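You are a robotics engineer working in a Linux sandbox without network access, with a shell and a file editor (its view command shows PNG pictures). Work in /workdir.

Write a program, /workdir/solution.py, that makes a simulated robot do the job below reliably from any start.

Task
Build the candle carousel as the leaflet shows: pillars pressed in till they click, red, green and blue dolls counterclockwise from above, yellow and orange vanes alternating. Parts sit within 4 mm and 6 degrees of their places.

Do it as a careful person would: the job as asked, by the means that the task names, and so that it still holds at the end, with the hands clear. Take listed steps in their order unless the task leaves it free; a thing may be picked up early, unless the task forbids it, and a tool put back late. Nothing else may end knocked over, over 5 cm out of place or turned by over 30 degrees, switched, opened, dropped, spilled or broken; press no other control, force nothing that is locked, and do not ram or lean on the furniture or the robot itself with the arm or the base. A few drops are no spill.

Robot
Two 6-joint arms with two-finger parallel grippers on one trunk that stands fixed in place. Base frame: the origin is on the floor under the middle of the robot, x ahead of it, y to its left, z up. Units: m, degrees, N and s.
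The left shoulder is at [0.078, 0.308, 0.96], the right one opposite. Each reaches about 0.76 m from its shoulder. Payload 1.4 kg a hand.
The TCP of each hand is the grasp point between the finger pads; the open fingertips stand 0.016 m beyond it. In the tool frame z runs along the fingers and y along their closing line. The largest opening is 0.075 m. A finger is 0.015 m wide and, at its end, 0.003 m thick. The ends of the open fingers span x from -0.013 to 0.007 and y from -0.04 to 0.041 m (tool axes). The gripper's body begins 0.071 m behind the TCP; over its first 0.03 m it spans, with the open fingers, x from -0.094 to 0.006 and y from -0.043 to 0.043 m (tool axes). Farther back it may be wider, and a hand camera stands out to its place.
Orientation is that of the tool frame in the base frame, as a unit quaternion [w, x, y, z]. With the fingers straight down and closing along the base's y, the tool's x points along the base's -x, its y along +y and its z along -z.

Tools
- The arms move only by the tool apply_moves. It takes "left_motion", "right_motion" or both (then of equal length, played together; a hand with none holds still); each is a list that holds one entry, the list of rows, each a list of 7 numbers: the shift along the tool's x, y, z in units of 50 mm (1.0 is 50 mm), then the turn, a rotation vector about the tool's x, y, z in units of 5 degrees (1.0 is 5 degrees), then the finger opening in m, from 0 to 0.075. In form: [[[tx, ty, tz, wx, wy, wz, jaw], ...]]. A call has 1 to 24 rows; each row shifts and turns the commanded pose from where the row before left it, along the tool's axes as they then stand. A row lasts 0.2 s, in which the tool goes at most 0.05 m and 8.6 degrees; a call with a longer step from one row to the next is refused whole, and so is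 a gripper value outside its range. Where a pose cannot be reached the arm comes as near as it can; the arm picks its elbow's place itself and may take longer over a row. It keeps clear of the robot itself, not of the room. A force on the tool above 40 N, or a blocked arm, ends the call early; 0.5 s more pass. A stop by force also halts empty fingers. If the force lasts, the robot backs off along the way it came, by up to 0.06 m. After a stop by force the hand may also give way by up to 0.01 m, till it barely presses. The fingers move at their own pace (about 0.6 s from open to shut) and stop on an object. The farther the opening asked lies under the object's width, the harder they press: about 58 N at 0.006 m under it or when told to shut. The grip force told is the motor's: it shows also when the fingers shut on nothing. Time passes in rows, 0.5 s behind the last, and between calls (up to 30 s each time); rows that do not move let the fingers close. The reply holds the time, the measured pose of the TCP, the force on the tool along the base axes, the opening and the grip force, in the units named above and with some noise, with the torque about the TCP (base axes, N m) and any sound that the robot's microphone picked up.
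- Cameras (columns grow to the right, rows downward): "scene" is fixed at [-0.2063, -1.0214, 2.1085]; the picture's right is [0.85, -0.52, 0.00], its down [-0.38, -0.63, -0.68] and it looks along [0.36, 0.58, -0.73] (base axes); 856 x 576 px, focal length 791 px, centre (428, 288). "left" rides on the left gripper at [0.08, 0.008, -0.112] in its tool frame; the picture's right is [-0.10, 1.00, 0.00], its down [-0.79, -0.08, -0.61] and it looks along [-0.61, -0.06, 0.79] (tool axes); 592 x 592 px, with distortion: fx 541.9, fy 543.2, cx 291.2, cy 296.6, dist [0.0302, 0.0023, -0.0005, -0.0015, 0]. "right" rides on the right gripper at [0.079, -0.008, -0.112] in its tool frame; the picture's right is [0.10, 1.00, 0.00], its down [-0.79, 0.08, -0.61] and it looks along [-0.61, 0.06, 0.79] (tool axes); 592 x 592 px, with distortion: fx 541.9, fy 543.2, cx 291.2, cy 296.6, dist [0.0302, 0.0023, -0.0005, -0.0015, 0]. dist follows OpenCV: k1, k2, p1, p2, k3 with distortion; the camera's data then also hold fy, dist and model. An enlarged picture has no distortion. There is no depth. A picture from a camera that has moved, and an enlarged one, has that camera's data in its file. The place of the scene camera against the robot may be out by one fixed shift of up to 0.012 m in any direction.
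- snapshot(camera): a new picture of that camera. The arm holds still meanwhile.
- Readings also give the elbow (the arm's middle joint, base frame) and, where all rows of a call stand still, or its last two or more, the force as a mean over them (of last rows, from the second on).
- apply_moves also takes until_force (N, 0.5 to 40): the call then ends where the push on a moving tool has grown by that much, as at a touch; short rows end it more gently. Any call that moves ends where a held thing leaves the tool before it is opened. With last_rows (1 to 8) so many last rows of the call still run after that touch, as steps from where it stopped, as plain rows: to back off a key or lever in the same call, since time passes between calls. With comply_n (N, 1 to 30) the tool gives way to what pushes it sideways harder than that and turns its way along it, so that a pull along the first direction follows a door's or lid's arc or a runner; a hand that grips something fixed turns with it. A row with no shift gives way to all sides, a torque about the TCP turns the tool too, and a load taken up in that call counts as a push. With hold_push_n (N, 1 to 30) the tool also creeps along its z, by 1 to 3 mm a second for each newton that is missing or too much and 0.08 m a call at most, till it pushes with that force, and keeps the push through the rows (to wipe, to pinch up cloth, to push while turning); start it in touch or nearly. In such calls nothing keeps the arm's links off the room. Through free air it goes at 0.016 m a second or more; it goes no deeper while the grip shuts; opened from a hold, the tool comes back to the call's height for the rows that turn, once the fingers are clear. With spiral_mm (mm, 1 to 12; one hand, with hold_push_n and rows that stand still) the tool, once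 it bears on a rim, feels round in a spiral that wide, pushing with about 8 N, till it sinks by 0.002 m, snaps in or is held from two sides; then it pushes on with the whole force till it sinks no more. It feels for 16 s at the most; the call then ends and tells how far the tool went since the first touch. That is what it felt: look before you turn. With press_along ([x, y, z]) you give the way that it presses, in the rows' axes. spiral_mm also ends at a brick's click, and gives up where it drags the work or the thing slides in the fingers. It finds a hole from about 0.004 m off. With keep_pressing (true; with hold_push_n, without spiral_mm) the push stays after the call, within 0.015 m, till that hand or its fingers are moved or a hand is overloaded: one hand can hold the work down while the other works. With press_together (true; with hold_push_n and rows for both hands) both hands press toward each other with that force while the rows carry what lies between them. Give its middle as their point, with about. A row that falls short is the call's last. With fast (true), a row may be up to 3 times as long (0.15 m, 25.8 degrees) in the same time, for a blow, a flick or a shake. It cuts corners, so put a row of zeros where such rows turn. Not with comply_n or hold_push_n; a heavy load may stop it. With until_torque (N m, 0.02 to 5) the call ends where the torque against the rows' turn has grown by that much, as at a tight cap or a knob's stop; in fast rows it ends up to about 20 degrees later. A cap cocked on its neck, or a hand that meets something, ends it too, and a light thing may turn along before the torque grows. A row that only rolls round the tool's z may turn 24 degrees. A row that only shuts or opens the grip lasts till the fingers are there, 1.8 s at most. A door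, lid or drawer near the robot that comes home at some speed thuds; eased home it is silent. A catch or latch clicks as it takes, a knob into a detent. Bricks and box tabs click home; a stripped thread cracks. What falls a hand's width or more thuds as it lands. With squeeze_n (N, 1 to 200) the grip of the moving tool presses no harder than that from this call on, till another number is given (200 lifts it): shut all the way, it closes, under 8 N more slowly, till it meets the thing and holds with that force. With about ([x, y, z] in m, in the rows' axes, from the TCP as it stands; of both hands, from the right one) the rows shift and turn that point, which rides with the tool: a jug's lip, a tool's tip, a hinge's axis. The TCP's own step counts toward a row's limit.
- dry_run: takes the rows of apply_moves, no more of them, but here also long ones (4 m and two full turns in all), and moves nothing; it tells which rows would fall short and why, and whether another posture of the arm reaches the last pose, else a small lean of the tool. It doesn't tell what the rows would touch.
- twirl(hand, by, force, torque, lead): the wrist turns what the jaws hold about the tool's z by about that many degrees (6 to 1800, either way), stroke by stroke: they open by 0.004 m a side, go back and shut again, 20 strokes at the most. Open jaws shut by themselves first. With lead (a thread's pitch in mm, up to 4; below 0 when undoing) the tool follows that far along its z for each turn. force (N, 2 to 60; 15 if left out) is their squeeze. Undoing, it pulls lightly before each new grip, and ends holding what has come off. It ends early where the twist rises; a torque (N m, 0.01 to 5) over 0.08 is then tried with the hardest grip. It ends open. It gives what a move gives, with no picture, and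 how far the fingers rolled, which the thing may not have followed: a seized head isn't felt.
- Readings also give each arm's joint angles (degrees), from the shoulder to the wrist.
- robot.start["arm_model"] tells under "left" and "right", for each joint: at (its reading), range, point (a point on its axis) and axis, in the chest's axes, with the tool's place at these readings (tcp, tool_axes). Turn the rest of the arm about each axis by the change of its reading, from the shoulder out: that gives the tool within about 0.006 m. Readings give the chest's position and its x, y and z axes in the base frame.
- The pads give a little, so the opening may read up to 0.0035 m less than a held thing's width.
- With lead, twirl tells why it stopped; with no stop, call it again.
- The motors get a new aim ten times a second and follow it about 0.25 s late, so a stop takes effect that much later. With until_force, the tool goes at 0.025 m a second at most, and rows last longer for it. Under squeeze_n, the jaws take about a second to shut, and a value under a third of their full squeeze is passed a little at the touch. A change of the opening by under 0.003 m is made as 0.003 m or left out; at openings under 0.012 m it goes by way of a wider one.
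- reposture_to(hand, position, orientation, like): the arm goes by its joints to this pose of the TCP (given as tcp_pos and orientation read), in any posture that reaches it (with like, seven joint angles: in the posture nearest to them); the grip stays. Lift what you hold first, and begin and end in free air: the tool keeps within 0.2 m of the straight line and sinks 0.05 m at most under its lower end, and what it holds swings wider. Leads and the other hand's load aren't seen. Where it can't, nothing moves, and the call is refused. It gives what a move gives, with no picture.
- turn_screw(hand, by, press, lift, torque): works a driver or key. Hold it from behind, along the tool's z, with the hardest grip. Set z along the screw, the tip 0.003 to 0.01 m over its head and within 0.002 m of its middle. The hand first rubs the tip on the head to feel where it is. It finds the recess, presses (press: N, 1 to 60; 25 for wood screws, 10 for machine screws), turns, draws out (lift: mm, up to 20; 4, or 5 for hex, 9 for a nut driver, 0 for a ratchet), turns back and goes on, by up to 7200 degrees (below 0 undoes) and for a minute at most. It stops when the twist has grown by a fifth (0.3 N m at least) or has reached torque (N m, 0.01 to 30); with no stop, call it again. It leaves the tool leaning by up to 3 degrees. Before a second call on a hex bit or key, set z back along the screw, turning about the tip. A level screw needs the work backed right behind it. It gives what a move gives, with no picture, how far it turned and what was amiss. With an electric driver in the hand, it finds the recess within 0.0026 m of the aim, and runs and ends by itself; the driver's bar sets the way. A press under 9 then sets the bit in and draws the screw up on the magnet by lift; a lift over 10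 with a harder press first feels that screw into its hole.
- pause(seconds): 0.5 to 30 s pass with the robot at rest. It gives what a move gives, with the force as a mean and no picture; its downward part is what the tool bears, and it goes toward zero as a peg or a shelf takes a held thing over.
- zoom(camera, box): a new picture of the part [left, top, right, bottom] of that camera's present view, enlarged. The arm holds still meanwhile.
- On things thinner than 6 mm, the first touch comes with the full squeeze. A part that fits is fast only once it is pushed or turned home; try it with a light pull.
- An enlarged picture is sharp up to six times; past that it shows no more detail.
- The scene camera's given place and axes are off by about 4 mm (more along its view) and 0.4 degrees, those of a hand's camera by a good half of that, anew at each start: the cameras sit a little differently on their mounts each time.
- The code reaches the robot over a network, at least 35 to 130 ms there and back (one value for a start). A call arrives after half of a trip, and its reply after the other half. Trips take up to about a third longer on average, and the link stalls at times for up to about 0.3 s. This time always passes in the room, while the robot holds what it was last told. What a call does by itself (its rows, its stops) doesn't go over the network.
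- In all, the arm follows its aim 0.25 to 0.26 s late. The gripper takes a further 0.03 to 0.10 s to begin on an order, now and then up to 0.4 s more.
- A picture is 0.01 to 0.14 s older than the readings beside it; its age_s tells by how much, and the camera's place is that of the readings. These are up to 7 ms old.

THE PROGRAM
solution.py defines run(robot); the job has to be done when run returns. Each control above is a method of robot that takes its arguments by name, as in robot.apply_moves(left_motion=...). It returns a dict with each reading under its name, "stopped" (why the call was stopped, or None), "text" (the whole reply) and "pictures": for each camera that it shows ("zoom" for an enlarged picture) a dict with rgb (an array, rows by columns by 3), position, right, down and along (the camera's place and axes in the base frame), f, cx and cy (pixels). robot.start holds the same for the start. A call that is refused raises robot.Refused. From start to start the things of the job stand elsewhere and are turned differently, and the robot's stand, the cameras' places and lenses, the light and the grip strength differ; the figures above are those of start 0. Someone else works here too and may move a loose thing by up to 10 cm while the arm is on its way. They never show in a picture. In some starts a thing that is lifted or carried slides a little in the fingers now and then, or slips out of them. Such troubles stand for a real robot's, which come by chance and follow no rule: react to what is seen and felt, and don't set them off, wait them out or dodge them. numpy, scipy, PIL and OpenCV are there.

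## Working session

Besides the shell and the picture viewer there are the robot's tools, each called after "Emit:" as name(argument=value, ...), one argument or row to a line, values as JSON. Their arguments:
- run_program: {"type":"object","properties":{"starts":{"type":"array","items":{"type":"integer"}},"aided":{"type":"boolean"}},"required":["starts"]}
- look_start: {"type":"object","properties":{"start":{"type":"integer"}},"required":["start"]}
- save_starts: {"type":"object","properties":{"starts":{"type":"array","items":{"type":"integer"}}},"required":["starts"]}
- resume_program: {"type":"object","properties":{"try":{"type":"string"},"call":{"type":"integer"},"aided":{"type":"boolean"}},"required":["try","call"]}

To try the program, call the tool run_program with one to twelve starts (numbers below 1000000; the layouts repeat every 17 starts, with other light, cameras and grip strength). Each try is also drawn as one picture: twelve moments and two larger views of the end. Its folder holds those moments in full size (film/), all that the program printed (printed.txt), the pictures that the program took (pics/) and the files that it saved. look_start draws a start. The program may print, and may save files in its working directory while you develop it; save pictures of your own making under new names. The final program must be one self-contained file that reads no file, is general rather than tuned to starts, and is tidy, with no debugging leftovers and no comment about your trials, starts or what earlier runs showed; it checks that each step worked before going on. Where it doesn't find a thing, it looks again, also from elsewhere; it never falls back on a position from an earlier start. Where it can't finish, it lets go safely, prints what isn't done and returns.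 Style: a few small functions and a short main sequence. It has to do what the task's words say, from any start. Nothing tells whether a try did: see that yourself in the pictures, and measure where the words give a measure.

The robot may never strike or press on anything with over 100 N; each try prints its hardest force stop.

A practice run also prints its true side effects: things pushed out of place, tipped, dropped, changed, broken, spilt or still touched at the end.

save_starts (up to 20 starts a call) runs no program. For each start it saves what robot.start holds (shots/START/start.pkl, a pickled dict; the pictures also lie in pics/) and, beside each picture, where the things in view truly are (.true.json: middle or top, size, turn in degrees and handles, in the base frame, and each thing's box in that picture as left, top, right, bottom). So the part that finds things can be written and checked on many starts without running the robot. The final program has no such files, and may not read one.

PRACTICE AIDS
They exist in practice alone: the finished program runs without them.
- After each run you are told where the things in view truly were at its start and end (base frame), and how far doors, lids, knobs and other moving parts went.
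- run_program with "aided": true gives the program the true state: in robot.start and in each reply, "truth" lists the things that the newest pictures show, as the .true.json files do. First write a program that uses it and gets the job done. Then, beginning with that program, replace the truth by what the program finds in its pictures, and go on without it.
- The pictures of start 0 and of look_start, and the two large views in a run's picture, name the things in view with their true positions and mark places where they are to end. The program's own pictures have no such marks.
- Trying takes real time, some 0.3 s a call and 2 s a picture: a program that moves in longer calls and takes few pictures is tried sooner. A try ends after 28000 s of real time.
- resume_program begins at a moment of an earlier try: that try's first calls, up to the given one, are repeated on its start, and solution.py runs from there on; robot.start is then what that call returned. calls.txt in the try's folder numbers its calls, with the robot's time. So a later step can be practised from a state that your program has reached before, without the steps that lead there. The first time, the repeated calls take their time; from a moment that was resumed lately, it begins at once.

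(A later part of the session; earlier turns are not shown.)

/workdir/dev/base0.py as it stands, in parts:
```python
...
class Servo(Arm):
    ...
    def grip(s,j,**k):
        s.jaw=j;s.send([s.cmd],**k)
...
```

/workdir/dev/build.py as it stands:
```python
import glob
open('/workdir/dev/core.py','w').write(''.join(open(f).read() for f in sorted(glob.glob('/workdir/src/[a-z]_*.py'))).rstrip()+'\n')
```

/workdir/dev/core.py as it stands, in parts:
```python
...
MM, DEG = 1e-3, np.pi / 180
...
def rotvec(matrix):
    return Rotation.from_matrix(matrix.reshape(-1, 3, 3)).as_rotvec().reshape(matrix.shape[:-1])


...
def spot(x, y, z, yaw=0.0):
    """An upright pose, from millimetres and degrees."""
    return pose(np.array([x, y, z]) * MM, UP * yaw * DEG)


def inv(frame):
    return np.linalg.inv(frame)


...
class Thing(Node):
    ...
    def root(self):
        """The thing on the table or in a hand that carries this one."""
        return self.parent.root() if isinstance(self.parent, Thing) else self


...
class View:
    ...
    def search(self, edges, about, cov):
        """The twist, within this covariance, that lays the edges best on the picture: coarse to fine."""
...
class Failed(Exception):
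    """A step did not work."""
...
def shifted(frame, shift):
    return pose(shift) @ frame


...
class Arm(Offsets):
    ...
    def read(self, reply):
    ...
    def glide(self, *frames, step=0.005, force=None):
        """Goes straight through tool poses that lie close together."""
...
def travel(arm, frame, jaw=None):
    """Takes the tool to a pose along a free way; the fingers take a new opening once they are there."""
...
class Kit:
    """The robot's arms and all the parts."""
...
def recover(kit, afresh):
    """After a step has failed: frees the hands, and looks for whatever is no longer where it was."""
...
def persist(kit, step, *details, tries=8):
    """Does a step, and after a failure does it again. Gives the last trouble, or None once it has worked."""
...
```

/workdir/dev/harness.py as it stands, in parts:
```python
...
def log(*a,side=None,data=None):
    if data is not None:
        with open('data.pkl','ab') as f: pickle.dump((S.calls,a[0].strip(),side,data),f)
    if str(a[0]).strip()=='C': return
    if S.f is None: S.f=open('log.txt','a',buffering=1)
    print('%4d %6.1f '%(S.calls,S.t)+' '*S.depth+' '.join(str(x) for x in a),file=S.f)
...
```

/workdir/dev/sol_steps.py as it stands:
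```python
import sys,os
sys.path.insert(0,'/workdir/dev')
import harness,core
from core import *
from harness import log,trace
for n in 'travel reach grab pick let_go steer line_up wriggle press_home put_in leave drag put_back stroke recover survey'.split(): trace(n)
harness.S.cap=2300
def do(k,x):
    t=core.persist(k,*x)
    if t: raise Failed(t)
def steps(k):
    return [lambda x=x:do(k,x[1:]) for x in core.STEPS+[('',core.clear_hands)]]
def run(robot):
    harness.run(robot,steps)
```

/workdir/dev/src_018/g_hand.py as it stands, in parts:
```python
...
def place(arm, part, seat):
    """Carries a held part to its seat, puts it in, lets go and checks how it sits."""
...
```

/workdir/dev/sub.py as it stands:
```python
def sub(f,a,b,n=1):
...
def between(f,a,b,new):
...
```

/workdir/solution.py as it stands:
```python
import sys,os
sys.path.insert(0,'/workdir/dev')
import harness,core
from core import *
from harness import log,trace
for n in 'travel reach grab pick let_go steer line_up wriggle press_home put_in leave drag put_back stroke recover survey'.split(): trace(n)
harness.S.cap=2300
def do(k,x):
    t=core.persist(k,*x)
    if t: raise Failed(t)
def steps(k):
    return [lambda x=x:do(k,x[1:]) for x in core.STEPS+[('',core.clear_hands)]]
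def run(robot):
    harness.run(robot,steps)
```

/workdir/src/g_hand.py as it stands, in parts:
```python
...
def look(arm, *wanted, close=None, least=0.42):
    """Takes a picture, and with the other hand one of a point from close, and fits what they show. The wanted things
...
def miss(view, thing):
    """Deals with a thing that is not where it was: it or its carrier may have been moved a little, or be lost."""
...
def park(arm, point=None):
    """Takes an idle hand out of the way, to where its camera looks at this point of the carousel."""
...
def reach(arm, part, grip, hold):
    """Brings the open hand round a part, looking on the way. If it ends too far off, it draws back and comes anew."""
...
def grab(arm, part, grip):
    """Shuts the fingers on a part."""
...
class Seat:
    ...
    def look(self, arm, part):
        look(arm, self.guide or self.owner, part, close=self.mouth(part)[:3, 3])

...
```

```bash
cd /workdir; cat src/h_main.py; cat dev/harness.py
```

```text
# ---------------------------------------------------------------- the leaflet's steps

def bearing(seat):
    """In which direction a seat lies from its owner's middle."""
    return np.arctan2(*(seat.frame[:3, 3] - seat.owner.place)[1::-1])


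def renumber(thing, period, yaw):
    """Counts the like seats of a round thing from the one that lies nearest to this direction (degrees)."""
    off = yaw_of(thing.frame) - yaw * DEG
    thing.correct(np.r_[np.zeros(5), wrap(off, period * DEG) - off])


def begin(kit):
    for arm in kit.arms:
        arm.glide(lookout(arm, *arm.place[:2]), step=0.03)
    survey(kit)
    for rank, index in enumerate(kit.tints.argsort()):
        kit.vanes[index].name = "orange vane" if rank < 3 else "yellow vane"
    log('NOTE tints', kit.tints.round())


def place_base(kit):
    """Sets the base where the hands reach all its pockets: near the front edge, one pillar behind the other."""
    renumber(kit.base, 180, 0)
    frames = [shifted(pose(WORK_SPOT), [0, y * MM, 0]) for y in range(-20, 41, 5)]
    steer(kit, kit.base, GRIPS["base"], roomiest(kit, kit.base, frames, pose(WORK_SPOT)))


def fit_turntable(kit):
    install(kit, [kit.turntable], Seat(kit.base, spot(0, 0, BASE_TOP + 0.3), slack=0.7, play=spread(0.7, 0.2, 0.3, 2)))


def fit_doll(kit):
    """Red, green and blue have their seats counterclockwise; the turntable is turned to bring each within reach."""
    doll = handiest(kit, [doll for doll in kit.dolls if not doll.built_in])
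    angle = 120 * kit.dolls.index(doll)
    if kit.turntable.family() == [kit.turntable]:
        renumber(kit.turntable, 120, 145 - angle)
    seat = Seat(kit.turntable, spot(0, 0, 0, angle) @ spot(DOLL_SPAN, 0, DISC_TOP - 5))
    beyond = wrap(bearing(seat) - 150 * DEG)
    if abs(beyond) > 70 * DEG:
        steer(kit, kit.turntable, GRIPS["turntable"], kit.turntable.frame @ pose(turn=UP * (np.sign(beyond) * 45 * DEG - beyond)))
    install(kit, [doll], seat)


def fit_pillar(kit, side):
    install(kit, kit.pillars, Seat(kit.base, spot(side * PILLAR_SPAN, 0, BASE_TOP), slack=0.7, clicks=True))


def fit_light(kit, angle):
    install(kit, kit.lights, Seat(kit.base, spot(0, 0, 0, angle) @ spot(LIGHT_SPAN, 0, BASE_TOP - 5), slack=0.35))


def fit_far_light(kit):
    """Only the left hand reaches the far left pocket, so the right one passes it a tea light by way of the near one."""
    if not kit.left.held and not any(light.parent is kit.base for light in kit.lights):
        fit_light(kit, 135)
    for light in kit.lights:
        light.built_in = False
    fit_light(kit, 45)


def fit_bridge(kit):
    """Where no hand can take the bridge across its middle, the fingers first rake it nearer and askew."""
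    bridge, seat = kit.bridge, Seat(kit.base, spot(0, 0, BASE_TOP + PILLAR_TOP - 0.6), 180, 0.4, guide=kit.turntable, free=15.4)
    for _ in range(4):
        if bridge.parent or bridge.place[0] < 0.52 or choose_grasp(kit, [bridge], seat):
            break
        renumber(bridge, 180, -90)
        nearer = min(bridge.place[0] / MM - 40, 580)
        frames = [spot(nearer - x, y, TABLE / MM, yaw) for x in (0, 20) for y in range(250, 311, 20) for yaw in (-68, -112)]
        stroke(kit, bridge, BRIDGE_HOOK, roomiest(kit, bridge, frames, bridge.frame))
    install(kit, [bridge], seat)


def fit_hub(kit):
    install(kit, [kit.hub], Seat(kit.turntable, spot(0, 0, SHAFT_TOP), play=spread(0.7, 0.4, 0.8, 1.5)))
    for thing in [kit.turntable] + kit.dolls:
        thing.found = False  # from now on they turn along unseen
    renumber(kit.hub, 60, 45)


def fit_vane(kit, number):
    """Puts a vane into the slot that faces the right hand's way, and by it turns the next slot there."""
    seat = Seat(kit.hub, spot(0, 0, 0, 60 * number) @ spot(SLOT_SPAN, 0, HUB_TOP), 360, 0.25)
    handles = [vane.local @ GRIPS["vane"].sites[0] for vane in kit.vanes if vane.built_in]
    if not handles:
        renumber(kit.hub, 60, 45)
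    elif abs(wrap(bearing(seat) - 45 * DEG)) > 35 * DEG:
        steer(kit, kit.hub, Grip(7.5, 12.9, 6, 0, 25, handles), kit.hub.frame @ pose(turn=UP * wrap(55 * DEG - bearing(seat))))
    arm, vane = fetch(kit, [vane for vane in kit.vanes if vane.name.startswith(("yellow", "orange")[number % 2])], seat)
    put_in(arm, vane, seat)
    if number < 5:
        drag(arm, kit.hub, way_of(kit.hub, kit.hub.frame @ pose(turn=-UP * bearing(seat)))[1:])
    leave(arm, vane, seat)
    vane.rest = seat.local @ pose([0.3 * MM, 0, 0.6 * MM], [0, 2.3 * DEG, 0])  # the blade's weight tips it within its play


STEPS = [("finding the parts", begin), ("the base", place_base), ("the turntable", fit_turntable),
         ("doll 1", fit_doll), ("doll 2", fit_doll), ("doll 3", fit_doll),
         ("the near pillar", fit_pillar, -1), ("the far pillar", fit_pillar, 1), ("tea light 1", fit_far_light),
         ("tea light 2", fit_light, 315), ("tea light 3", fit_light, 135), ("tea light 4", fit_light, 225),
         ("the bridge", fit_bridge), ("the hub", fit_hub), *(("vane %d" % (k + 1), fit_vane, k) for k in range(6))]


# ---------------------------------------------------------------- when things go wrong

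def withdraw(arm):
    """Takes a hand straight out of a tight place, and then out of the way."""
    if arm.held and arm.gap < grip_of(arm.held).width - 6 * MM:
        arm.held.lose()
        arm.held = None
    if not arm.held and arm.jaw == 0:
        arm.set_jaw(arm.gap + 0.006)
    if clearance(arm, arm.true[None], obstacles(arm), hand_shapes(arm))[0] < 4 * MM:
        out = shifted(arm.frame, UP * (grip_of(arm.held).depth + 0.005)) if arm.held else arm.frame @ BACK
        if arm.posture(out)[1]:
            arm.glide(out, force=0)
    park(arm)


def give_up_part(arm, margin=6 * MM):
    """Sets what a hand holds back where it was taken."""
    if arm.held:
        travel(arm, shifted(arm.source, UP * (grip_of(arm.held).depth + HOVER)))
        put_back(arm, margin)


def recover(kit, afresh):
    """After a step has failed: frees the hands, and looks for whatever is no longer where it was."""
    for arm in kit.arms:
        arm.bias.loosen(SLACK)
        withdraw(arm)
        if afresh and arm.held:
            give_up_part(arm)
            park(arm)
    if kit.missing():
        survey(kit)
    pocket_free = not all(light.parent for light in kit.lights)
    if kit.turntable.built_in and pocket_free and np.linalg.norm(kit.base.place - WORK_SPOT) > 0.055:
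        place_base(kit)


def persist(kit, step, *details, tries=8):
    """Does a step, and after a failure does it again. Gives the last trouble, or None once it has worked."""
    for attempt in range(tries):
        try:
            if attempt:
                recover(kit, afresh=attempt % 3 == 0)
            return step(kit, *details)
        except (Failed, kit.left.robot.Refused, ValueError) as trouble:
            log('TROUBLE', type(trouble).__name__, trouble)
            last = str(trouble)
    return last


def clear_hands(kit):
    """Sets down what a hand still holds, and takes both hands away from the work."""
    for arm in kit.arms:
        for margin in (6 * MM, 6 * MM, 0.03):
            give_up_part(arm, margin)
        withdraw(arm)


def run(robot):
    kit = Kit(robot)
    for done, (_, *step) in enumerate(STEPS):
        trouble = persist(kit, *step)
        if trouble:
            print("Stopped: %s. Not done: %s." % (trouble, ", ".join(name for name, *_ in STEPS[done:])))
            break
    else:
        print("The carousel is built.")
    trouble = persist(kit, clear_hands, tries=3)
    if trouble:
        print("The hands are not clear: %s." % trouble)
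"""dev only: logging, checkpoints"""
import sys,os,pickle,glob,time,json,traceback,functools
os.environ['OPENBLAS_NUM_THREADS']='1'
import numpy as np,cv2
cv2.setNumThreads(1)
import core
from core import *
np.set_printoptions(precision=1,suppress=True,linewidth=200)
S=type('S',(),dict(calls=0,t=0.,truth={},pics=0,f=None,kit=None,depth=0,rec=[],t0=time.time(),view=None))
def log(*a,side=None,data=None):
    if data is not None:
        with open('data.pkl','ab') as f: pickle.dump((S.calls,a[0].strip(),side,data),f)
    if str(a[0]).strip()=='C': return
    if S.f is None: S.f=open('log.txt','a',buffering=1)
    print('%4d %6.1f '%(S.calls,S.t)+' '*S.depth+' '.join(str(x) for x in a),file=S.f)
core.log=log
class Stop(BaseException): pass
S.cap=9999
class Proxy:
    def __init__(s,r): s.r,s.start,s.Refused=r,r.start,r.Refused
    def __getattr__(s,n):
        def call(**k):
            flush()
            if S.t>S.cap: raise Stop()
            r=getattr(s.r,n)(**k);S.calls+=1;S.t=r.get('time',S.t);S.last=r
            if r.get('pictures'): S.pics+=1
            if r.get('truth'): S.truth=r['truth']
            if r.get('stopped') or 'out of reach' in r['text']: log('STOPPED',r['stopped'] or 'out of reach')
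            snd=[l for l in r.get('text','').split('\n') if 'sound' in l.lower() or 'heard' in l.lower()]
            if snd: log('SOUND',snd)
            with open('rec.pkl','ab') as f: pickle.dump((S.calls,n,k,{a:b for a,b in r.items() if a!='pictures'}),f)
            return r
        return call
def things():
    t=S.truth
    return t['things'] if isinstance(t,dict) and 'things' in t else t
def overlay(v,s=1.5):
    im=cv2.resize((v.rgb[...,::-1]*255).astype(np.uint8),None,fx=s,fy=s,interpolation=cv2.INTER_CUBIC)
    for t in v.world.things:
        if t.found and t.name not in('palm','camera'):
            X,n,c,w=v.outline(t)
            for a,b in zip(((v.project(X)+.5)*s-.5)[::2],w[::2]): cv2.circle(im,(int(a[0]*8),int(a[1]*8)),6,(255,255,0) if b==1 else (255,0,255),-1,cv2.LINE_AA,3)
    return im
def flush():
    if S.view is not None:
        v,n=S.view;S.view=None
        if v.fits: log('  fits',' '.join(v.fits))
        if S.draw:
            os.makedirs('ov',exist_ok=True);im=overlay(v);cv2.putText(im,str(n),(8,30),0,1,(255,255,255),2);cv2.imwrite('ov/%04d.jpg'%n,im,[1,88])
S.draw=True
_view=Arm.view
def view(s,point=None):
    v=_view(s,point);v.fits=[];S.view=(v,S.calls)
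    os.makedirs('st',exist_ok=True);dump(S.kit,'st/%04d.pkl'%S.calls,small=True)
    return v
Arm.view=view
_fit=View.fit
def fit(s,t,least=.5,*a,**k):
    p=t.place.copy();r=_fit(s,t,least,*a,**k)
    if hasattr(s,'fits') and least>.3 : s.fits.append('%s:%s'%(t.name.replace(' ','')[:6],'-' if r is None else '%.2f'%r))
    return r
View.fit=fit
class P(pickle.Pickler):
    def persistent_id(s,o):
        if isinstance(o,Proxy): return 'robot'
        if o is s.kit.left.lens or o is s.kit.right.lens: return 'lens'+('left' if o is s.kit.left.lens else 'right')
        if isinstance(o,Shape): return 'shape'+str([t.shape for t in s.kit.world.things].index(o))
class U(pickle.Unpickler):
    def find_class(s,m,n): return super().find_class(m,'Part' if n=='Loose' else n)
    def persistent_load(s,i): return s.robot if i=='robot' else getattr(s.fresh,i[4:]).lens if i.startswith('lens') else s.fresh.world.things[int(i[5:])].shape
def dump(kit,f,small=False):
    for a in kit.arms: a.reply={k:v for k,v in a.reply.items() if k!='pictures'}
    with open(f,'wb') as h: p=P(h);p.kit=kit;p.dump(kit)
def undump(f,robot=None,fresh=None):
    class R: start=pickle.load(open(glob.glob(os.path.dirname(f)+'/start.pkl')[0] if os.path.exists(os.path.dirname(f)+'/start.pkl') else os.path.dirname(f)+'/../start.pkl','rb'))
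    u=U(open(f,'rb'));u.robot=robot;u.fresh=fresh or Kit(R);k=u.load()
    for t,f in zip(k.world.things,u.fresh.world.things):
        t.__class__=f.__class__
        for a,v in vars(f).items():
            if a not in vars(t) or a in('patch','yaws','period','slip','ahead'): setattr(t,a,None if a=='lay' else v)
    for a,f in zip(k.arms,u.fresh.arms): a.chain.limits=f.chain.limits
    return k
def key(r): return json.dumps([round(r['time'],1)]+[np.round(r[h+'_tcp_pos'],4).tolist() for h in('left','right')])
def checkpoint(kit,k):
    flush();S.proxy.pause(seconds=.5)
    f=os.path.abspath('ck_%02d.pkl'%k);dump(kit,f)
    with open('/workdir/dev/ck.txt','a') as h: h.write(json.dumps([key(S.last),f,k,S.calls])+'\n')
    log('CHECKPOINT',k,'real %.0f cpu %.0f pics %d'%(time.time()-S.t0,time.process_time(),S.pics))
def trace(name,post=None):
    fn=getattr(core,name)
    @functools.wraps(fn)
    def w(*a,**k):
        log(name,*[x.name if isinstance(x,Thing) else x.side for x in a if isinstance(x,(Thing,Arm))]);S.depth+=1
        try: r=fn(*a,**k)
        except Failed as e: log('FAILED',e);raise
        finally: S.depth-=1
        if post: log(' ->',post(r,*a,**k))
        return r
    setattr(core,name,w)
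def run(robot,steps,stop=99):
    S.proxy=robot=Proxy(robot);first=0
    if robot.start['time']>0:
        r=robot.start;v=lambda k:np.hstack(json.loads(k))
        c=sorted(((np.abs(v(a[0])-v(key(r)))*np.r_[.002,np.ones(6)]).max(),-i,a) for i,a in enumerate(map(json.loads,open('/workdir/dev/ck.txt'))))[0]
        assert c[0]<.003,c
        _,f,first,S.calls=c[2];kit=undump(f,robot);S.t=r['time']
        os.system('cp %s/start.pkl .'%os.path.dirname(f));log('RESUMED',f)
    else:
        pickle.dump(robot.start,open('start.pkl','wb'));kit=Kit(robot)
    S.kit=kit
    try:
        for k,step in list(enumerate(steps(kit)))[first:stop]:
            step();checkpoint(kit,k+1)
        print('ok t=%.0f'%S.t)
    except Failed as e: print('FAILED step',k,e);log('GAVE UP',e)
    except Stop: print('cap at step',k);log('GAVE UP cap')
    except Exception: log(traceback.format_exc());print(traceback.format_exc()[-300:])
    flush();dump(kit,'end.pkl')
```

```bash
cd /workdir; nproc; ls runs | tail -14; for r in runs/029*686* runs/029*690*; do echo == $r; grep -n "miss\|TROUBLE\|reach \|pick " $r/log.txt | grep -B12 -A12 "get round" | cut -c1-150 | head -70; done; grep CHECKPOINT runs/029*686*/log.txt | tail -2
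```

```text
2
028_start526
028_start541
029_start680
029_start681
029_start682
029_start683
029_start685
029_start686
029_start687
029_start688
029_start690
029_start691
029_start692
029_start693
== runs/029_start686
846: 526  839.6      miss [0.7 0.8 1.5] [-0.2  0.   0.2] z -1.7
850: 529  844.7      miss [-1.5 -2.3 -3.1] [ 0.4 -0.1 -0.2] z 3.5
854: 532  849.3      miss [ 0.3  0.  -0.1] [-0.1 -0.   0. ] z -0.0
935: 584  920.2 pick left hub
936: 584  920.2  reach left hub
941: 588  929.8      miss [  0.    0.9 -26.8] [ 0.1 -0.3  0.2] z 19.2
944: 590  932.0      miss [ -1.9   1.  -12.9] [ 0.2 -0.5  0.2] z 10.6
947: 592  934.5      miss [-2.7  2.3 -2.1] [-0.2 -0.5  0.2] z 3.4
951: 595  939.3      miss [-4.3  1.5 -1.8] [-0.1 -0.3  0. ] z 4.3
955: 598  944.0      miss [-4.2  1.3 -0.9] [-0.1 -0.5  0. ] z 3.6
959: 601  948.6      miss [-2.7  1.1 -2.4] [-0.  -0.2  0. ] z 3.6
963: 604  953.3      miss [-3.   0.9 -1.5] [-0.  -0.3  0. ] z 3.2
966: 604  953.3 TROUBLE Failed the fingers do not get round the hub
972: 607  961.8 pick left hub
973: 607  961.8  reach left hub
978: 612  972.2      miss [ -3.3   1.  -27. ] [ 0.2 -0.2 -0.1] z 19.2
981: 614  974.5      miss [  2.6   2.7 -13.2] [-0.1  0.2  0.3] z 6.1
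984: 616  977.0      miss [-3.  -2.7 -1.6] [ 0.3 -0.4 -0.2] z 3.3
988: 619  981.7      miss [-4.5 -0.8 -1.1] [ 0.3 -0.2 -0.4] z 4.2
992: 622  986.3      miss [-3.9 -1.6 -2.3] [ 0.2 -0.4 -0.3] z 4.5
996: 625  991.0      miss [-4.7 -0.7 -2.2] [-0.  -0.4 -0.3] z 5.1
1000: 628  995.6      miss [-4.2 -0.7 -2. ] [ 0.1 -0.4 -0.4] z 4.6
1003: 628  995.6 TROUBLE Failed the fingers do not get round the hub
1009: 631 1005.9 pick left hub
1010: 631 1005.9  reach left hub
1015: 635 1013.6      miss [  3.    4.6 -29. ] [-0.3 -0.1 -0.4] z 15.5
1018: 637 1016.1      miss [  0.8   3.5 -13.8] [-0.3 -0.2  0.1] z 7.9
1021: 639 1018.6      miss [-0.2  1.7 -0.7] [-0.5 -0.2  0.1] z 0.6
1068: 669 1058.8 pick right yellow vane
1069: 669 1058.8  reach right yellow vane
1076: 675 1071.0      miss [ -1.2   3.1 -25.6] [-0.2 -0.2 -0.7] z 21.0
1079: 677 1073.5      miss [ -0.2  -0.8 -11.8] [-0.1 -0.  -0.1] z 9.5
1082: 679 1076.0      miss [-0.5  0.4  0.1] [-0.3 -0.2 -0. ] z 0.2
1094: 687 1096.2 TROUBLE Failed the rack came along with the yellow vane
1099: 689 1101.7 pick right yellow vane
== runs/029_start690
882: 565  886.8      miss [  1.6  -5.5 -11.9] [ 1.1  0.2 -0.5] z 9.8
885: 567  889.5      miss [ 2.1 -3.9  0.9] [ 0.7 -0.1 -0.9] z -1.8
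889: 570  894.3      miss [-0.8  0.9  0.8] [-0.2 -0.1  0.2] z -0.3
984: 634  976.4 pick left hub
985: 634  976.4  reach left hub
990: 639  987.0      miss [ -1.2  -2.6 -27.4] [ 0.  -0.5  0.3] z 23.9
993: 641  989.4      miss [ -1.7  -2.7 -13.7] [0.3 0.  0.2] z 12.5
996: 643  992.0      miss [-3.6 -1.5 -0.5] [ 0.1 -0.7  0.1] z 2.4
1000: 646  996.7      miss [-4.5  0.2 -1.5] [ 0.1 -0.8 -0. ] z 3.6
1004: 649 1001.4      miss [-7.1  0.7 -1.5] [ 0.  -1.2 -0. ] z 5.0
1008: 652 1006.5      miss [-4.   0.7 -1.4] [-0.1 -0.8 -0. ] z 3.3
1012: 655 1011.2      miss [-7.   0.5  0.2] [-0.1 -1.3 -0. ] z 3.5
1015: 655 1011.2 TROUBLE Failed the fingers do not get round the hub
1021: 657 1018.7 pick left hub
1022: 657 1018.7  reach left hub
1027: 661 1026.2      miss [  4.9   4.2 -28.1] [-0.3  0.2 -0.6] z 18.4
1030: 663 1028.8      miss [  1.9   1.4 -13.6] [-0.4  0.1 -0.5] z 9.2
1033: 665 1031.4      miss [ 1.9 -0.9 -2.3] [ 0.2  0.2 -0.2] z 0.5
1037: 668 1035.9      miss [-3.1  3.  -0.7] [-0.4 -0.3  0.5] z 2.5
1041: 671 1040.8      miss [-3.2  2.1 -0.4] [-0.1 -0.5  0.3] z 2.4
1045: 674 1046.0      miss [-0.8  0.8 -1.1] [ 0.1 -0.1  0.2] z 1.4
1110: 716 1098.2 pick right yellow vane
1111: 716 1098.2  reach right yellow vane
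1118: 722 1110.0      miss [  0.6  -1.2 -26.6] [ 0.  -0.1  0.2] z 20.6
1121: 724 1112.5      miss [ -0.1  -0.1 -12.2] [ 0.  -0.1 -0.1] z 9.7
1103 1693.8 CHECKPOINT 20 real 3875 cpu 304 pics 545
1106 1700.8 CHECKPOINT 21 real 3883 cpu 304 pics 545
```

```bash
cd /workdir; python3 -c "import threadpoolctl; print(threadpoolctl.threadpool_info())"; python3 -c "
import numpy, cv2, scipy; print(numpy.__version__, cv2.__version__, scipy.__version__, cv2.getNumThreads())"; env | grep -i "thread\|OMP"; free -g; df -h /workdir
```

```text
2.3.5 4.12.0 1.16.1 2
               total        used        free      shared  buff/cache   available
Mem:               3           0           2           0           1           3
Swap:              0           0           0
Filesystem      Size  Used Avail Use% Mounted on
/dev/vda        252G   27G   55G  34% /Traceback (most recent call last):
  File "<string>", line 1, in <module>
    import threadpoolctl; print(threadpoolctl.threadpool_info())
    ^^^^^^^^^^^^^^^^^^^^
ModuleNotFoundError: No module named 'threadpoolctl'
```

```bash
cd /workdir; sed -n 936,1022p runs/029_start686/log.txt | cut -c1-170; sed -n 985,1015p runs/029_start690/log.txt | cut -c1-170
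```

```text
 584  920.2  reach left hub
 584  920.2   travel left
 585  926.7          J [-43 -46  16  48   0 -56] [-1  1  1 -1 -1 -1] None
 586  926.7     fits hub:0.89
 587  929.8         J [  9 -35  69 -64   0 -22] [ 0  1 -1  1  0  1] None
 588  929.8      miss [  0.    0.9 -26.8] [ 0.1 -0.3  0.2] z 19.2
 588  929.8     fits hub:0.87
 589  932.0         J [ -6 -40  58 -73 -15 -17] [ 0  1 -1  1  1  1] None
 590  932.0      miss [ -1.9   1.  -12.9] [ 0.2 -0.5  0.2] z 10.6
 590  932.0     fits hub:0.85
 591  934.5         J [-11 -58  57 -44  20 -26] [ 1  1 -1  1  0  1] None
 592  934.5      miss [-2.7  2.3 -2.1] [-0.2 -0.5  0.2] z 3.4
 592  934.5     fits hub:0.83
 593  937.0         J [ -6  24  81 -42  -7  -9] [ 0 -1  1 -1  0  0] None
 594  939.3         J [-19 -20 -57  46  -2 -13] [ 0  1 -1  1  0  1] None
 595  939.3      miss [-4.3  1.5 -1.8] [-0.1 -0.3  0. ] z 4.3
 595  939.3     fits hub:0.84
 596  941.8         J [  1  38  20 -20   5 -11] [ 0 -1  1 -1  0  1] None
 597  944.0         J [-18 -12 -38  -2  -2 -13] [ 0  1 -1  1  0  1] None
 598  944.0      miss [-4.2  1.3 -0.9] [-0.1 -0.5  0. ] z 3.6
 598  944.0     fits hub:0.83
 599  946.5         J [  7  51 -34  18   9  -8] [ 0 -1  1 -1  0  0] None
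 600  948.6         J [ -8 -46  14   5  -7 -11] [ 0  1 -1  1  0  1] None
 601  948.6      miss [-2.7  1.1 -2.4] [-0.  -0.2  0. ] z 3.6
 601  948.6     fits hub:0.82
 602  951.1         J [ 5 25 25 -5 12 -9] [ 0 -1  1 -1  0  0] None
 603  953.3         J [ -6 -23 -22  15  -6 -11] [ 0  1 -1  1  0  1] None
 604  953.3      miss [-3.   0.9 -1.5] [-0.  -0.3  0. ] z 3.2
 604  953.3   FAILED the fingers do not get round the hub
 604  953.3  FAILED the fingers do not get round the hub
 604  953.3 TROUBLE Failed the fingers do not get round the hub
 604  953.3 recover
 604  953.3  travel left
 604  953.3     fits hub:0.84
 606  960.2         J [  23  -63 -142   87   40   44] [ 1 -1  1  1 -1 -1] None
 607  961.8   plan (np.int64(0), np.int64(0), np.int64(5), np.int64(11)) 8.318488669176773
 607  961.8 pick left hub
 607  961.8  reach left hub
 607  961.8   travel left
 609  969.3          J [ -6  59  62 -58  15  11] [-1  1 -1 -1  1  1] None
 610  969.3     fits hub:0.88
 611  972.2         J [-18 -51  42 -32 -17 -36] [-1  1 -1  1 -1 -1] None
 612  972.2      miss [ -3.3   1.  -27. ] [ 0.2 -0.2 -0.1] z 19.2
 612  972.2     fits hub:0.85
 613  974.5         J [ -1 -65 151 -65 -11 -34] [-1  1 -1  1  0 -1] None
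 614  974.5      miss [  2.6   2.7 -13.2] [-0.1  0.2  0.3] z 6.1
 614  974.5     fits hub:0.82
 615  977.0         J [ 12 -19 -15 -21   0  -4] [-1  1 -1  1  0  0] None
 616  977.0      miss [-3.  -2.7 -1.6] [ 0.3 -0.4 -0.2] z 3.3
 616  977.0     fits hub:0.79
 617  979.5         J [-29  79  65 -97 -10 -14] [ 1 -1  1  0  1  1] None
 618  981.7         J [-11 -30 -22  10 -20   9] [-1  1 -1  1 -1 -1] None
 619  981.7      miss [-4.5 -0.8 -1.1] [ 0.3 -0.2 -0.4] z 4.2
 619  981.7     fits hub:0.79
 620  984.2         J [ -1  48  18 -29   1   8] [ 1 -1  1 -1  1  1] None
 621  986.3         J [  9 -43   8 -15  13  10] [-1  1 -1  1 -1 -1] None
 622  986.3      miss [-3.9 -1.6 -2.3] [ 0.2 -0.4 -0.3] z 4.5
 622  986.3     fits hub:0.79
 623  988.8         J [  8  74 -69  29  31  -5] [ 1 -1  1 -1  0  1] None
 624  991.0         J [  1 -47   0  -1  21  -2] [-1  1 -1  0 -1 -1] None
 625  991.0      miss [-4.7 -0.7 -2.2] [-0.  -0.4 -0.3] z 5.1
 625  991.0     fits hub:0.81
 626  993.5         J [-1 54 -6  3 15  2] [ 1 -1  1 -1  0  1] None
 627  995.6         J [  1 -54  25 -23  15   5] [-1  1 -1  1 -1 -1] None
 628  995.6      miss [-4.2 -0.7 -2. ] [ 0.1 -0.4 -0.4] z 4.6
 628  995.6   FAILED the fingers do not get round the hub
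 628  995.6  FAILED the fingers do not get round the hub
 628  995.6 TROUBLE Failed the fingers do not get round the hub
 628  995.6 recover
 628  995.6  travel left
 628  995.6     fits hub:0.80
 630 1004.4         J [  56 -111 -130  121   32   86] [ 1 -1  1  1 -1 -1] None
 631 1005.9   plan (np.int64(0), np.int64(0), np.int64(29), np.int64(11)) 8.287448947477026
 631 1005.9 pick left hub
 631 1005.9  reach left hub
 631 1005.9   travel left
 632 1010.7          J [-25  26  35  -6 -18  -6] [-1  1 -1 -1 -1  1] None
 633 1010.7     fits hub:0.89
 634 1013.6         J [-36   1  17 -16 -24   2] [ 1  1 -1  0  1  1] None
 635 1013.6      miss [  3.    4.6 -29. ] [-0.3 -0.1 -0.4] z 15.5
 635 1013.6     fits hub:0.86
 636 1016.1         J [-35  -5   9 -24  -5 -17] [ 1  1 -1  1  1  1] None
 637 1016.1      miss [  0.8   3.5 -13.8] [-0.3 -0.2  0.1] z 7.9
 637 1016.1     fits hub:0.82
 638 1018.6         J [ -8 -24  59 -81  24  11] [ 1  1 -1  1  1  1] None
 639 1018.6      miss [-0.2  1.7 -0.7] [-0.5 -0.2  0.1] z 0.6
 639 1018.6  grab left hub
 634  976.4  reach left hub
 634  976.4   travel left
 636  983.9          J [ 16 -40  37  33   6   7] [-1  1  0 -1 -1 -1] None
 637  983.9     fits hub:0.91
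 638  987.0         J [ 15 -43  56 -65  19 -21] [-1  1 -1 -1  0  0] None
 639  987.0      miss [ -1.2  -2.6 -27.4] [ 0.  -0.5  0.3] z 23.9
 639  987.0     fits hub:0.89
 640  989.4         J [ 23   2 -57  59 -23   4] [-1  1 -1  1  0  0] None
 641  989.4      miss [ -1.7  -2.7 -13.7] [0.3 0.  0.2] z 12.5
 641  989.4     fits hub:0.88
 642  992.0         J [  5   3 -40 -38   7  -1] [ 0  1 -1  0  0  0] None
 643  992.0      miss [-3.6 -1.5 -0.5] [ 0.1 -0.7  0.1] z 2.4
 643  992.0     fits hub:0.85
 644  994.5         J [ -2  52 -14  91 -14  -2] [ 0 -1  1  0  0  0] None
 645  996.7         J [  8 -13 -13 -48  -9  -1] [ 0  1 -1 -1  0  0] None
 646  996.7      miss [-4.5  0.2 -1.5] [ 0.1 -0.8 -0. ] z 3.6
 646  996.7     fits hub:0.85
 647  999.2         J [ 1 23  0 79 17 -7] [ 0 -1  1  0  0  0] None
 648 1001.4         J [  6 -11 -36 -70  -8  -6] [ 0  1 -1 -1  0  0] None
 649 1001.4      miss [-7.1  0.7 -1.5] [ 0.  -1.2 -0. ] z 5.0
 649 1001.4     fits hub:0.86
 650 1004.1         J [ -8  30  32  75   4 -10] [ 0 -1  1  0  0  0] None
 651 1006.5         J [ -7 -32  32 -70   8  -9] [ 0  1 -1  0  0  0] None
 652 1006.5      miss [-4.   0.7 -1.4] [-0.1 -0.8 -0. ] z 3.3
 652 1006.5     fits hub:0.86
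 653 1009.0         J [-12  36 -27  66   4  -8] [ 0 -1  1  0  0  0] None
 654 1011.2         J [  0  20 -68 -78  17  -7] [ 0  1 -1  0  0  0] None
 655 1011.2      miss [-7.   0.5  0.2] [-0.1 -1.3 -0. ] z 3.5
 655 1011.2   FAILED the fingers do not get round the hub
 655 1011.2  FAILED the fingers do not get round the hub
 655 1011.2 TROUBLE Failed the fingers do not get round the hub
```

```bash
cd /workdir/dev; cat > t80.py <<'E'
import glob,re,numpy as np
seqs=[]
for f in sorted(glob.glob('/workdir/runs/02[6789]_*/log.txt')):
    cur=None
    for l in open(f):
        m=re.search(r' reach (left|right) (.*)',l)
        if m: cur=[];seqs.append((m.group(2),cur))
        m=re.search(r'miss \[(.*?)\] .* z (.*)',l)
        if m and cur is not None: cur.append([*map(float,m.group(1).split()),float(m.group(2))])
print(len(seqs),np.bincount([len(s) for n,s in seqs]))
for k in range(2,6):
    a=np.array([[s[k],s[k+1]] for n,s in seqs if len(s)>k+1])
    print(k,len(a),(a[:,0]*a[:,1]).sum(0)/(a[:,0]**2).sum(0),np.sqrt((a**2).mean(0)).round(1).tolist())
import collections
c=collections.defaultdict(list)
for n,s in seqs: c[n].append(len(s))
for n in c: print(n,np.bincount(c[n]))
E
python3 t80.py
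```

```text
711 [ 13   3   1 482 119  54  26  13]
2 212 [0.28807131 0.24319352 0.08407495 0.22937464] [[2.4, 1.5, 1.3, 2.1], [2.1, 1.2, 1.1, 1.8]]
3 93 [0.2638868  0.25825801 0.259249   0.2503203 ] [[3.0, 1.6, 1.5, 2.6], [2.2, 1.0, 1.2, 1.8]]
4 39 [0.35469365 0.36206364 0.42974878 0.50414773] [[3.2, 1.3, 1.6, 2.7], [2.1, 1.0, 1.2, 2.0]]
5 13 [ 0.65551523 -0.17075517  0.41396333  0.57703777] [[3.1, 1.3, 1.8, 3.0], [3.2, 1.0, 1.3, 2.6]]
base [ 0  0  0 39  4  1]
turntable [ 0  0  0 62 21  6  2  1]
red doll [ 0  0  0 27  3  0  1]
blue doll [ 1  0  0 26  4  0  0  1]
green doll [ 1  1  0 26  4  1]
pillar [ 1  0  0 46 10  3  1]
tea light [  3   2   1 104  23   8   4   3]
bridge [ 3  0  0 33  7  3  3]
hub [ 0  0  0 21  3  2  2  4]
yellow vane [ 3  0  0 58 17 17  7  3]
orange vane [ 1  0  0 40 23 13  6  1]
```

```bash
cd /workdir/dev; cp -r ../src src_029; cat sub.py; cat > ed10.py <<'E'
from sub import *
between('g_hand','def reach(','def grab(','''def reach(arm, part, grip, hold):
    """Brings the open hand round a part, looking on the way. If it ends too far off, it draws back and comes anew,
    aiming against the miss."""
    def station(back):
        return shifted(part.frame @ hold @ spot(0, 0, -back), against)

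    park(arm.other)
    arm.jaw, against = grip.opening, np.zeros(3)
    travel(arm, station(60))
    near_enough, expected = np.clip((grip.opening - grip.width) / 4, 1.5 * MM, 3 * MM), part.place
    look(arm, part)
    for count, backs in enumerate([(40, 26), (12,)] + [(0,)] * 5):
        if np.linalg.norm(part.place - expected) > 0.02:
            raise Failed("the %s has moved" % part.name)
        if count > 2:
            arm.glide(station(15), step=0.003)
        arm.glide(*map(station, backs), step=0.003 + backs[-1] * 1e-4)
        look(arm, part, least=0.33)
        log('   miss', (inv(part.frame @ hold) @ arm.frame)[:3, 3] / MM, rotvec((inv(station(0)) @ arm.frame)[:3, :3]) / DEG, 'z %.1f' % ((arm.place[2] - (part.frame @ hold)[2, 3]) / MM))
        off, leeway = arm.place - (part.frame @ hold)[:3, 3], max(1, count / 3.3)
        if np.linalg.norm(off) < near_enough * leeway and abs(off[2]) < 1.6 * MM * leeway:
            return
        if count >= 2:
            against -= 0.35 * off.clip(-4 * MM, 4 * MM)
    raise Failed("the fingers do not get round the " + part.name)


''')
E
PYTHONPATH=.:$PYTHONPATH python3 ed10.py; grep -n "def grab" -B4 -A3 ../src/g_hand.py; cat dry.py
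```

```text
def sub(f,a,b,n=1):
    p='/workdir/src/'+f.replace('.py','')+'.py';s=open(p).read(); assert s.count(a)>=1,(f,a); open(p,'w').write(s.replace(a,b) if n==0 else s.replace(a,b,n))
def between(f,a,b,new):
    p='/workdir/src/'+f.replace('.py','')+'.py';s=open(p).read();i=s.index(a);j=s.index(b,i) if b else len(s);open(p,'w').write(s[:i]+new+s[j:])
92-            against -= 0.35 * off.clip(-4 * MM, 4 * MM)
93-    raise Failed("the fingers do not get round the " + part.name)
94-
95-
96:def grab(arm, part, grip):
97-    """Shuts the fingers on a part."""
98-    arm.set_jaw(0, squeeze_n=grip.squeeze)
99-    log('   gap %.1f' % (arm.gap / MM))
"""kinematic dry run of the whole build: dry.py seeds..."""
from rp import *
import core as c
def truth(k,s,rng,move):
    T={(t['name'],tuple(t['centre'])):t for f in glob.glob(f'../shots/{s}/pics/*.true.json') for t in json.load(open(f))['things']};T=list(T.values())
    g=lambda n:[t for t in T if n in t['name']]
    def far(p):
        o=[]
        for t in T:
            l=carry(inv(spot(t['centre'][0]*1e3,t['centre'][1]*1e3,0,t['yaw'])),np.r_[p,0])[:2]
            if 'turntable' in t['name']: o.append(np.linalg.norm(np.maximum(np.abs(l-[.065,0])-[.115,.03],0)))
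            o.append(np.linalg.norm(l)-t['size'][0]/2 if abs(t['size'][0]-t['size'][1])<.003 else np.linalg.norm(np.maximum(np.abs(l)-np.array(t['size'][:2])/2,0)))
        return min(o)
    for n,cnt,lo,hi,r in(('red carousel doll',1,(.45,.19),(.6,.3),.04),('blue carousel doll',1,(.45,.19),(.6,.3),.04),('tea light',4,(.51,-.3),(.66,-.11),.045),('rotor hub',1,(.55,.36),(.66,.49),.06)):
        while len(g(n))<cnt:
            p=rng.uniform(lo,hi);r*=.999
            if far(p)>r: T.append(dict(name=n,centre=[*p,.75],size=[.03,.03,.03],yaw=0))
    off=rng.normal(0,4,2)
    P=lambda t:spot(t['centre'][0]*1e3+off[0],t['centre'][1]*1e3+off[1],740,t['yaw'])
    for t,n in [(k.base,'base'),(k.bridge,'bridge'),(k.hub,'hub'),(k.holder,'turntable')]+[(d,d.name.split()[0]+' carousel doll') for d in k.dolls]: t.local=P(g(n)[0])
    assert len(g('tea'))==4 and len(g('vane'))==6,(len(g('tea')),len(g('vane')))
    for l,t in zip(k.lights,g('tea')): l.local=P(t)
    V=sorted(g('vane'),key=lambda t:-t['centre'][1]);R=np.array([(P(t)@spot(-39.5,0,0))[:3,3] for t in V]);d=R[0]-R[-1]
    k.rack.local=pose(R.mean(0),UP*(np.arctan2(d[1],d[0])-np.pi/2))
    k.tints=np.array([100. if 'yellow' in t['name'] else -100. for t in V])
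    for t in k.world.things: t.found=True
LOG=[]
def follow(s,postures,force=None):
    s.q=s.aim=np.array(postures[-1])-s.bias.local-s.local;s.rows+=len(postures)+4;return True
def set_jaw(s,o,**k):
    s.jaw=s.gap=o
    for f,side in zip(s.fingers,(-1,1)): f.local=pose([0,side*o/2,0])
def grab(a,part,grip): set_jaw(a,grip.width)
Arm.follow=follow;Arm.set_jaw=set_jaw;Arm.rows=0;c.grab=grab;c.look=lambda *a,**k:None;c.press_home=lambda *a:None;c.refit=lambda *a:True
_ease_in=c.ease_in
def ease_in(arm,part,seat,aside):
    c.line_up(arm,part,seat,aside);arm.glide(seat.facing(part.frame)@inv(part.local));return True
c.ease_in=ease_in
_drag=c.drag
def drag(arm,thing,way,force=0):
    _drag(arm,thing,way,force);LOG.append('drag')
    thing.correct(np.r_[RNG.normal(0,.004,2)*(thing.parent is None),0,0,0,RNG.normal(0,3*DEG)*(not arm.held)])
c.drag=drag
_leave=c.leave
def leave(arm,part,seat):
    _leave(arm,part,seat)
    if part.shape in(HUB,TURNTABLE): part.correct(np.r_[np.zeros(5),RNG.uniform(-1,1)])
c.leave=leave
_cg=c.choose_grasp
def lg(*a,**k):
    if a[0]=='  plan': LOG.append('%s%.0f'%('-' if a[1] is None else 'LR'[a[1][0]],a[2])+('' if a[1] is None else 't%d'%a[1][3]))
c.log=lg
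def one(seed):
    global RNG
    s=seed%17;RNG=np.random.default_rng(seed);LOG.clear()
    class R: start=pickle.load(open(f'../shots/{s}/start.pkl','rb'))
    k=Kit(R)
    for a in k.arms: a.bias.local=RNG.multivariate_normal(np.zeros(6),k.world.cov[a.bias.terms,a.bias.terms])*.8
    c.survey=lambda k:truth(k,s,RNG,0)
    L=[x[1:] for x in c.STEPS]
    t=time.time()
    for x in L:
        LOG.append('|'+x[0].__name__.split('_')[-1][:2])
        try: x[0](k,*x[1:])
        except Failed as e: LOG.append('FAILED %s'%e);pickle.dump(0,open('/dev/null','wb'));one.k=k;break
    print(seed,' '.join(LOG),'%.0fs'%(time.time()-t),flush=True);return k
if __name__=='__main__':
    for seed in sys.argv[1:]: one(int(seed))
```

```bash
cd /workdir/dev; cat > ed11.py <<'E'
from sub import *
sub('h_main','''STEPS = [(''','''def check_parts(kit):
    parts = [kit.turntable, kit.bridge, kit.hub] + kit.dolls + kit.pillars + kit.lights + kit.vanes
    astray = [part.name for part in parts if part.root() is not kit.base]
    if astray:
        raise Failed("off the carousel again: " + ", ".join(astray))


STEPS = [(''')
sub('h_main','''for k in range(6))]''','''for k in range(6)),
         ("the last check", check_parts)]''')
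between('h_main','def persist(','def clear_hands','''def persist(kit, name, step, *details, tries=8):
    """Does a step, and after a failure does it again. Tells whether it worked."""
    for attempt in range(tries):
        try:
            if attempt:
                recover(kit, afresh=attempt % 3 == 0)
            step(kit, *details)
            return True
        except (Failed, kit.left.robot.Refused, ValueError) as trouble:
            log('TROUBLE', type(trouble).__name__, trouble)
            print("Trouble with %s: %s." % (name, trouble))
    return False


''')
between('h_main','def run(',None,'''def run(robot):
    kit, steps = Kit(robot), list(STEPS)
    while steps and persist(kit, *steps[0]):
        steps.pop(0)
    undone = [name for name, *_ in steps]
    if not persist(kit, "clearing the hands", clear_hands, tries=3):
        undone.append("clearing the hands")
    print("Not done: %s." % ", ".join(undone) if undone else "The carousel is built.")
''')
E
PYTHONPATH=.:$PYTHONPATH python3 ed11.py
cat > final.py <<'E'
import glob,re,sys
s=''.join(open(f).read() for f in sorted(glob.glob('/workdir/src/[a-z]_*.py'))).rstrip()+'\n'
s=''.join(l for l in s.splitlines(True) if not l.lstrip().startswith('log('))
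assert 'log(' not in s
compile(s,'x','exec')
open(sys.argv[1] if len(sys.argv)>1 else '/workdir/solution.py','w').write(s)
E
python3 - <<'E'
p='/workdir/dev/sol_steps.py';s=open(p).read()
s=s.replace("""    t=core.persist(k,*x)
    if t: raise Failed(t)""","""    if not core.persist(k,*x): raise Failed(x[0])""").replace("do(k,x[1:])","do(k,x)")
open(p,'w').write(s)
E
python3 build.py; python3 final.py /tmp/sol.py; wc /tmp/sol.py; awk '{print length}' /tmp/sol.py | sort -n | tail -30 | tr '\n' ' '; python3 -m pyflakes /tmp/sol.py; cat > unused.py <<'E'
import ast,sys,collections
t=ast.parse(open(sys.argv[1]).read())
load=collections.Counter();store=collections.defaultdict(list)
for n in ast.walk(t):
    if isinstance(n,ast.Name): 
        if isinstance(n.ctx,ast.Load): load[n.id]+=1
        else: store[n.id].append(n.lineno)
    elif isinstance(n,ast.Attribute):
        if isinstance(n.ctx,ast.Load): load[n.attr]+=1
        else: store[n.attr].append(n.lineno)
    elif isinstance(n,(ast.FunctionDef,ast.ClassDef)): store[n.name].append(n.lineno)
    elif isinstance(n,ast.alias): store[n.asname or n.name].append(0)
print('never loaded',{k:v for k,v in store.items() if not load[k]})
import builtins
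args={a.arg for n in ast.walk(t) if isinstance(n,ast.arguments) for a in n.args+n.kwonlyargs+[x for x in (n.vararg,n.kwarg) if x]}
print('undefined',{n.id for n in ast.walk(t) if isinstance(n,ast.Name) and n.id not in store and n.id not in args and not hasattr(builtins,n.id)})
for f in ast.walk(t):
    if isinstance(f,ast.FunctionDef):
        L={n.id for n in ast.walk(f) if isinstance(n,ast.Name) and isinstance(n.ctx,ast.Load)}
        S={n.id for n in ast.walk(f) if isinstance(n,ast.Name) and not isinstance(n.ctx,ast.Load)}|{a.arg for a in f.args.args+f.args.kwonlyargs}
        if S-L-{'_'}: print(f.name,S-L-{'_'})
print(sorted(((f.end_lineno-f.lineno,f.name) for f in ast.walk(t) if isinstance(f,ast.FunctionDef)),reverse=True)[:12])
E
python3 unused.py /tmp/sol.py; grep -n "#" /tmp/sol.py | grep -v -- "-----"
```

```text
 1715 11266 88549 /tmp/sol.py
124 125 125 125 126 127 127 127 127 128 128 128 129 129 129 129 130 130 131 131 131 132 132 133 133 134 134 134 134 135 never loaded {'run': [1708], '_': [1356, 1411, 1497, 1601, 596, 1105, 1105, 1105, 398, 398, 436, 102, 731, 939, 74, 99, 108, 819, 824, 1712, 818, 872, 730, 730]}
undefined {'trouble'}
[(38, 'route'), (34, 'fit'), (28, 'seek'), (27, 'search'), (24, '__init__'), (23, 'reach'), (22, 'outline'), (21, 'send'), (20, 'pick'), (20, 'look'), (19, 'line_up'), (19, '__init__')]
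19:WORK_SPOT = np.array([0.475, 0.02, TABLE])  # where both hands reach into the carousel
142:# Hue, hue tolerance (degrees) and least saturation. "any" fits all colours; "dull" too, but its edges count little.
259:        self.lay = self.fell = None  # how it lay before it was taken or missed; the frame from which it may have fallen
262:        self.tried = []  # tool poses from which it was to be taken before
263:        self.spun = 0  # degrees either way by which it may have turned unseen
323:SHADE = np.array([-0.04, 0, -0.066])  # round this point of the hand, things are too dark to show their colour
341:        even += np.clip((rgb - np.float32(235)) / 15, 0, 1) * (even.max(2, keepdims=True) - even)  # a full channel may be brighter
502:            trust /= 1 + trust.sum() / 40  # neighbouring points err alike
547:SPARE = np.array([4, 4, 10, 4, 4, 4]) * DEG  # how far plans keep from the joints' limits
549:GUARD = box(range(-160, 71, 23), range(-110, 111, 22), range(-260, 81, 34)) * MM  # the room that a hand wants to itself
646:        self.held = self.source = None  # the part in the hand; the tool's pose as it was taken
651:        world.narrow(self.twists(self.place)[:3], 4 * MM)  # the fingertips lie near their reading, however they are turned
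655:        grey = picture["rgb"][-80:].mean((0, 1))  # the gripper's body fills the picture's lower edge
911:ASKEW = spread(1, 0.15, 0.15, 0.5)  # the drift of a thing that has fallen
1065:CLEAR, BRUSHING = 1.5 * MM, -1.5 * MM  # the room that the hand is to have, and the least that will do
1076:        self.holds = np.array(sites)[:, None] @ np.array(upright)  # the tool's poses in the part's frame, by site and tilt
1614:        thing.found = False  # from now on they turn along unseen
1631:    vane.rest = seat.local @ pose([0.3 * MM, 0, 0.6 * MM], [0, 2.3 * DEG, 0])  # the blade's weight tips it within its play
python3.13: No module named pyflakes
```

```bash
cd /workdir/dev; timeout 300 python3 dry.py 4 2>&1 | tail -3; python3 final.py; cd /workdir; python3 -c "import solution; print(len(solution.STEPS))"; rm -rf __pycache__; tail -32 solution.py; cp solution.py dev/final_030.py
```

```text
4 |be |ba drag |tu L11t4 |do L9t10 |do drag L8t10 |do drag L8t9 |pi L11t0 |pi L10t6 |li R6t11 L8t9 |li R7t9 |li R6t2 |li R10t7 |br L6t7 L6t7 |hu L11t5 |va R7t8 drag |va R3t8 drag |va R3t8 drag |va R3t8 drag |va R3t8 drag |va R3t8 |pa 45s
21
        place_base(kit)


def persist(kit, name, step, *details, tries=8):
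    """Does a step, and after a failure does it again. Tells whether it worked."""
    for attempt in range(tries):
        try:
            if attempt:
                recover(kit, afresh=attempt % 3 == 0)
            step(kit, *details)
            return True
        except (Failed, kit.left.robot.Refused, ValueError) as trouble:
            print("Trouble with %s: %s." % (name, trouble))
    return False


def clear_hands(kit):
    """Sets down what a hand still holds, and takes both hands away from the work."""
    for arm in kit.arms:
        for margin in (6 * MM, 6 * MM, 0.03):
            give_up_part(arm, margin)
        withdraw(arm)


def run(robot):
    kit, steps = Kit(robot), list(STEPS)
    while steps and persist(kit, *steps[0]):
        steps.pop(0)
    undone = [name for name, *_ in steps]
    if not persist(kit, "clearing the hands", clear_hands, tries=3):
        undone.append("clearing the hands")
    print("Not done: %s." % ", ".join(undone) if undone else "The carousel is built.")
```

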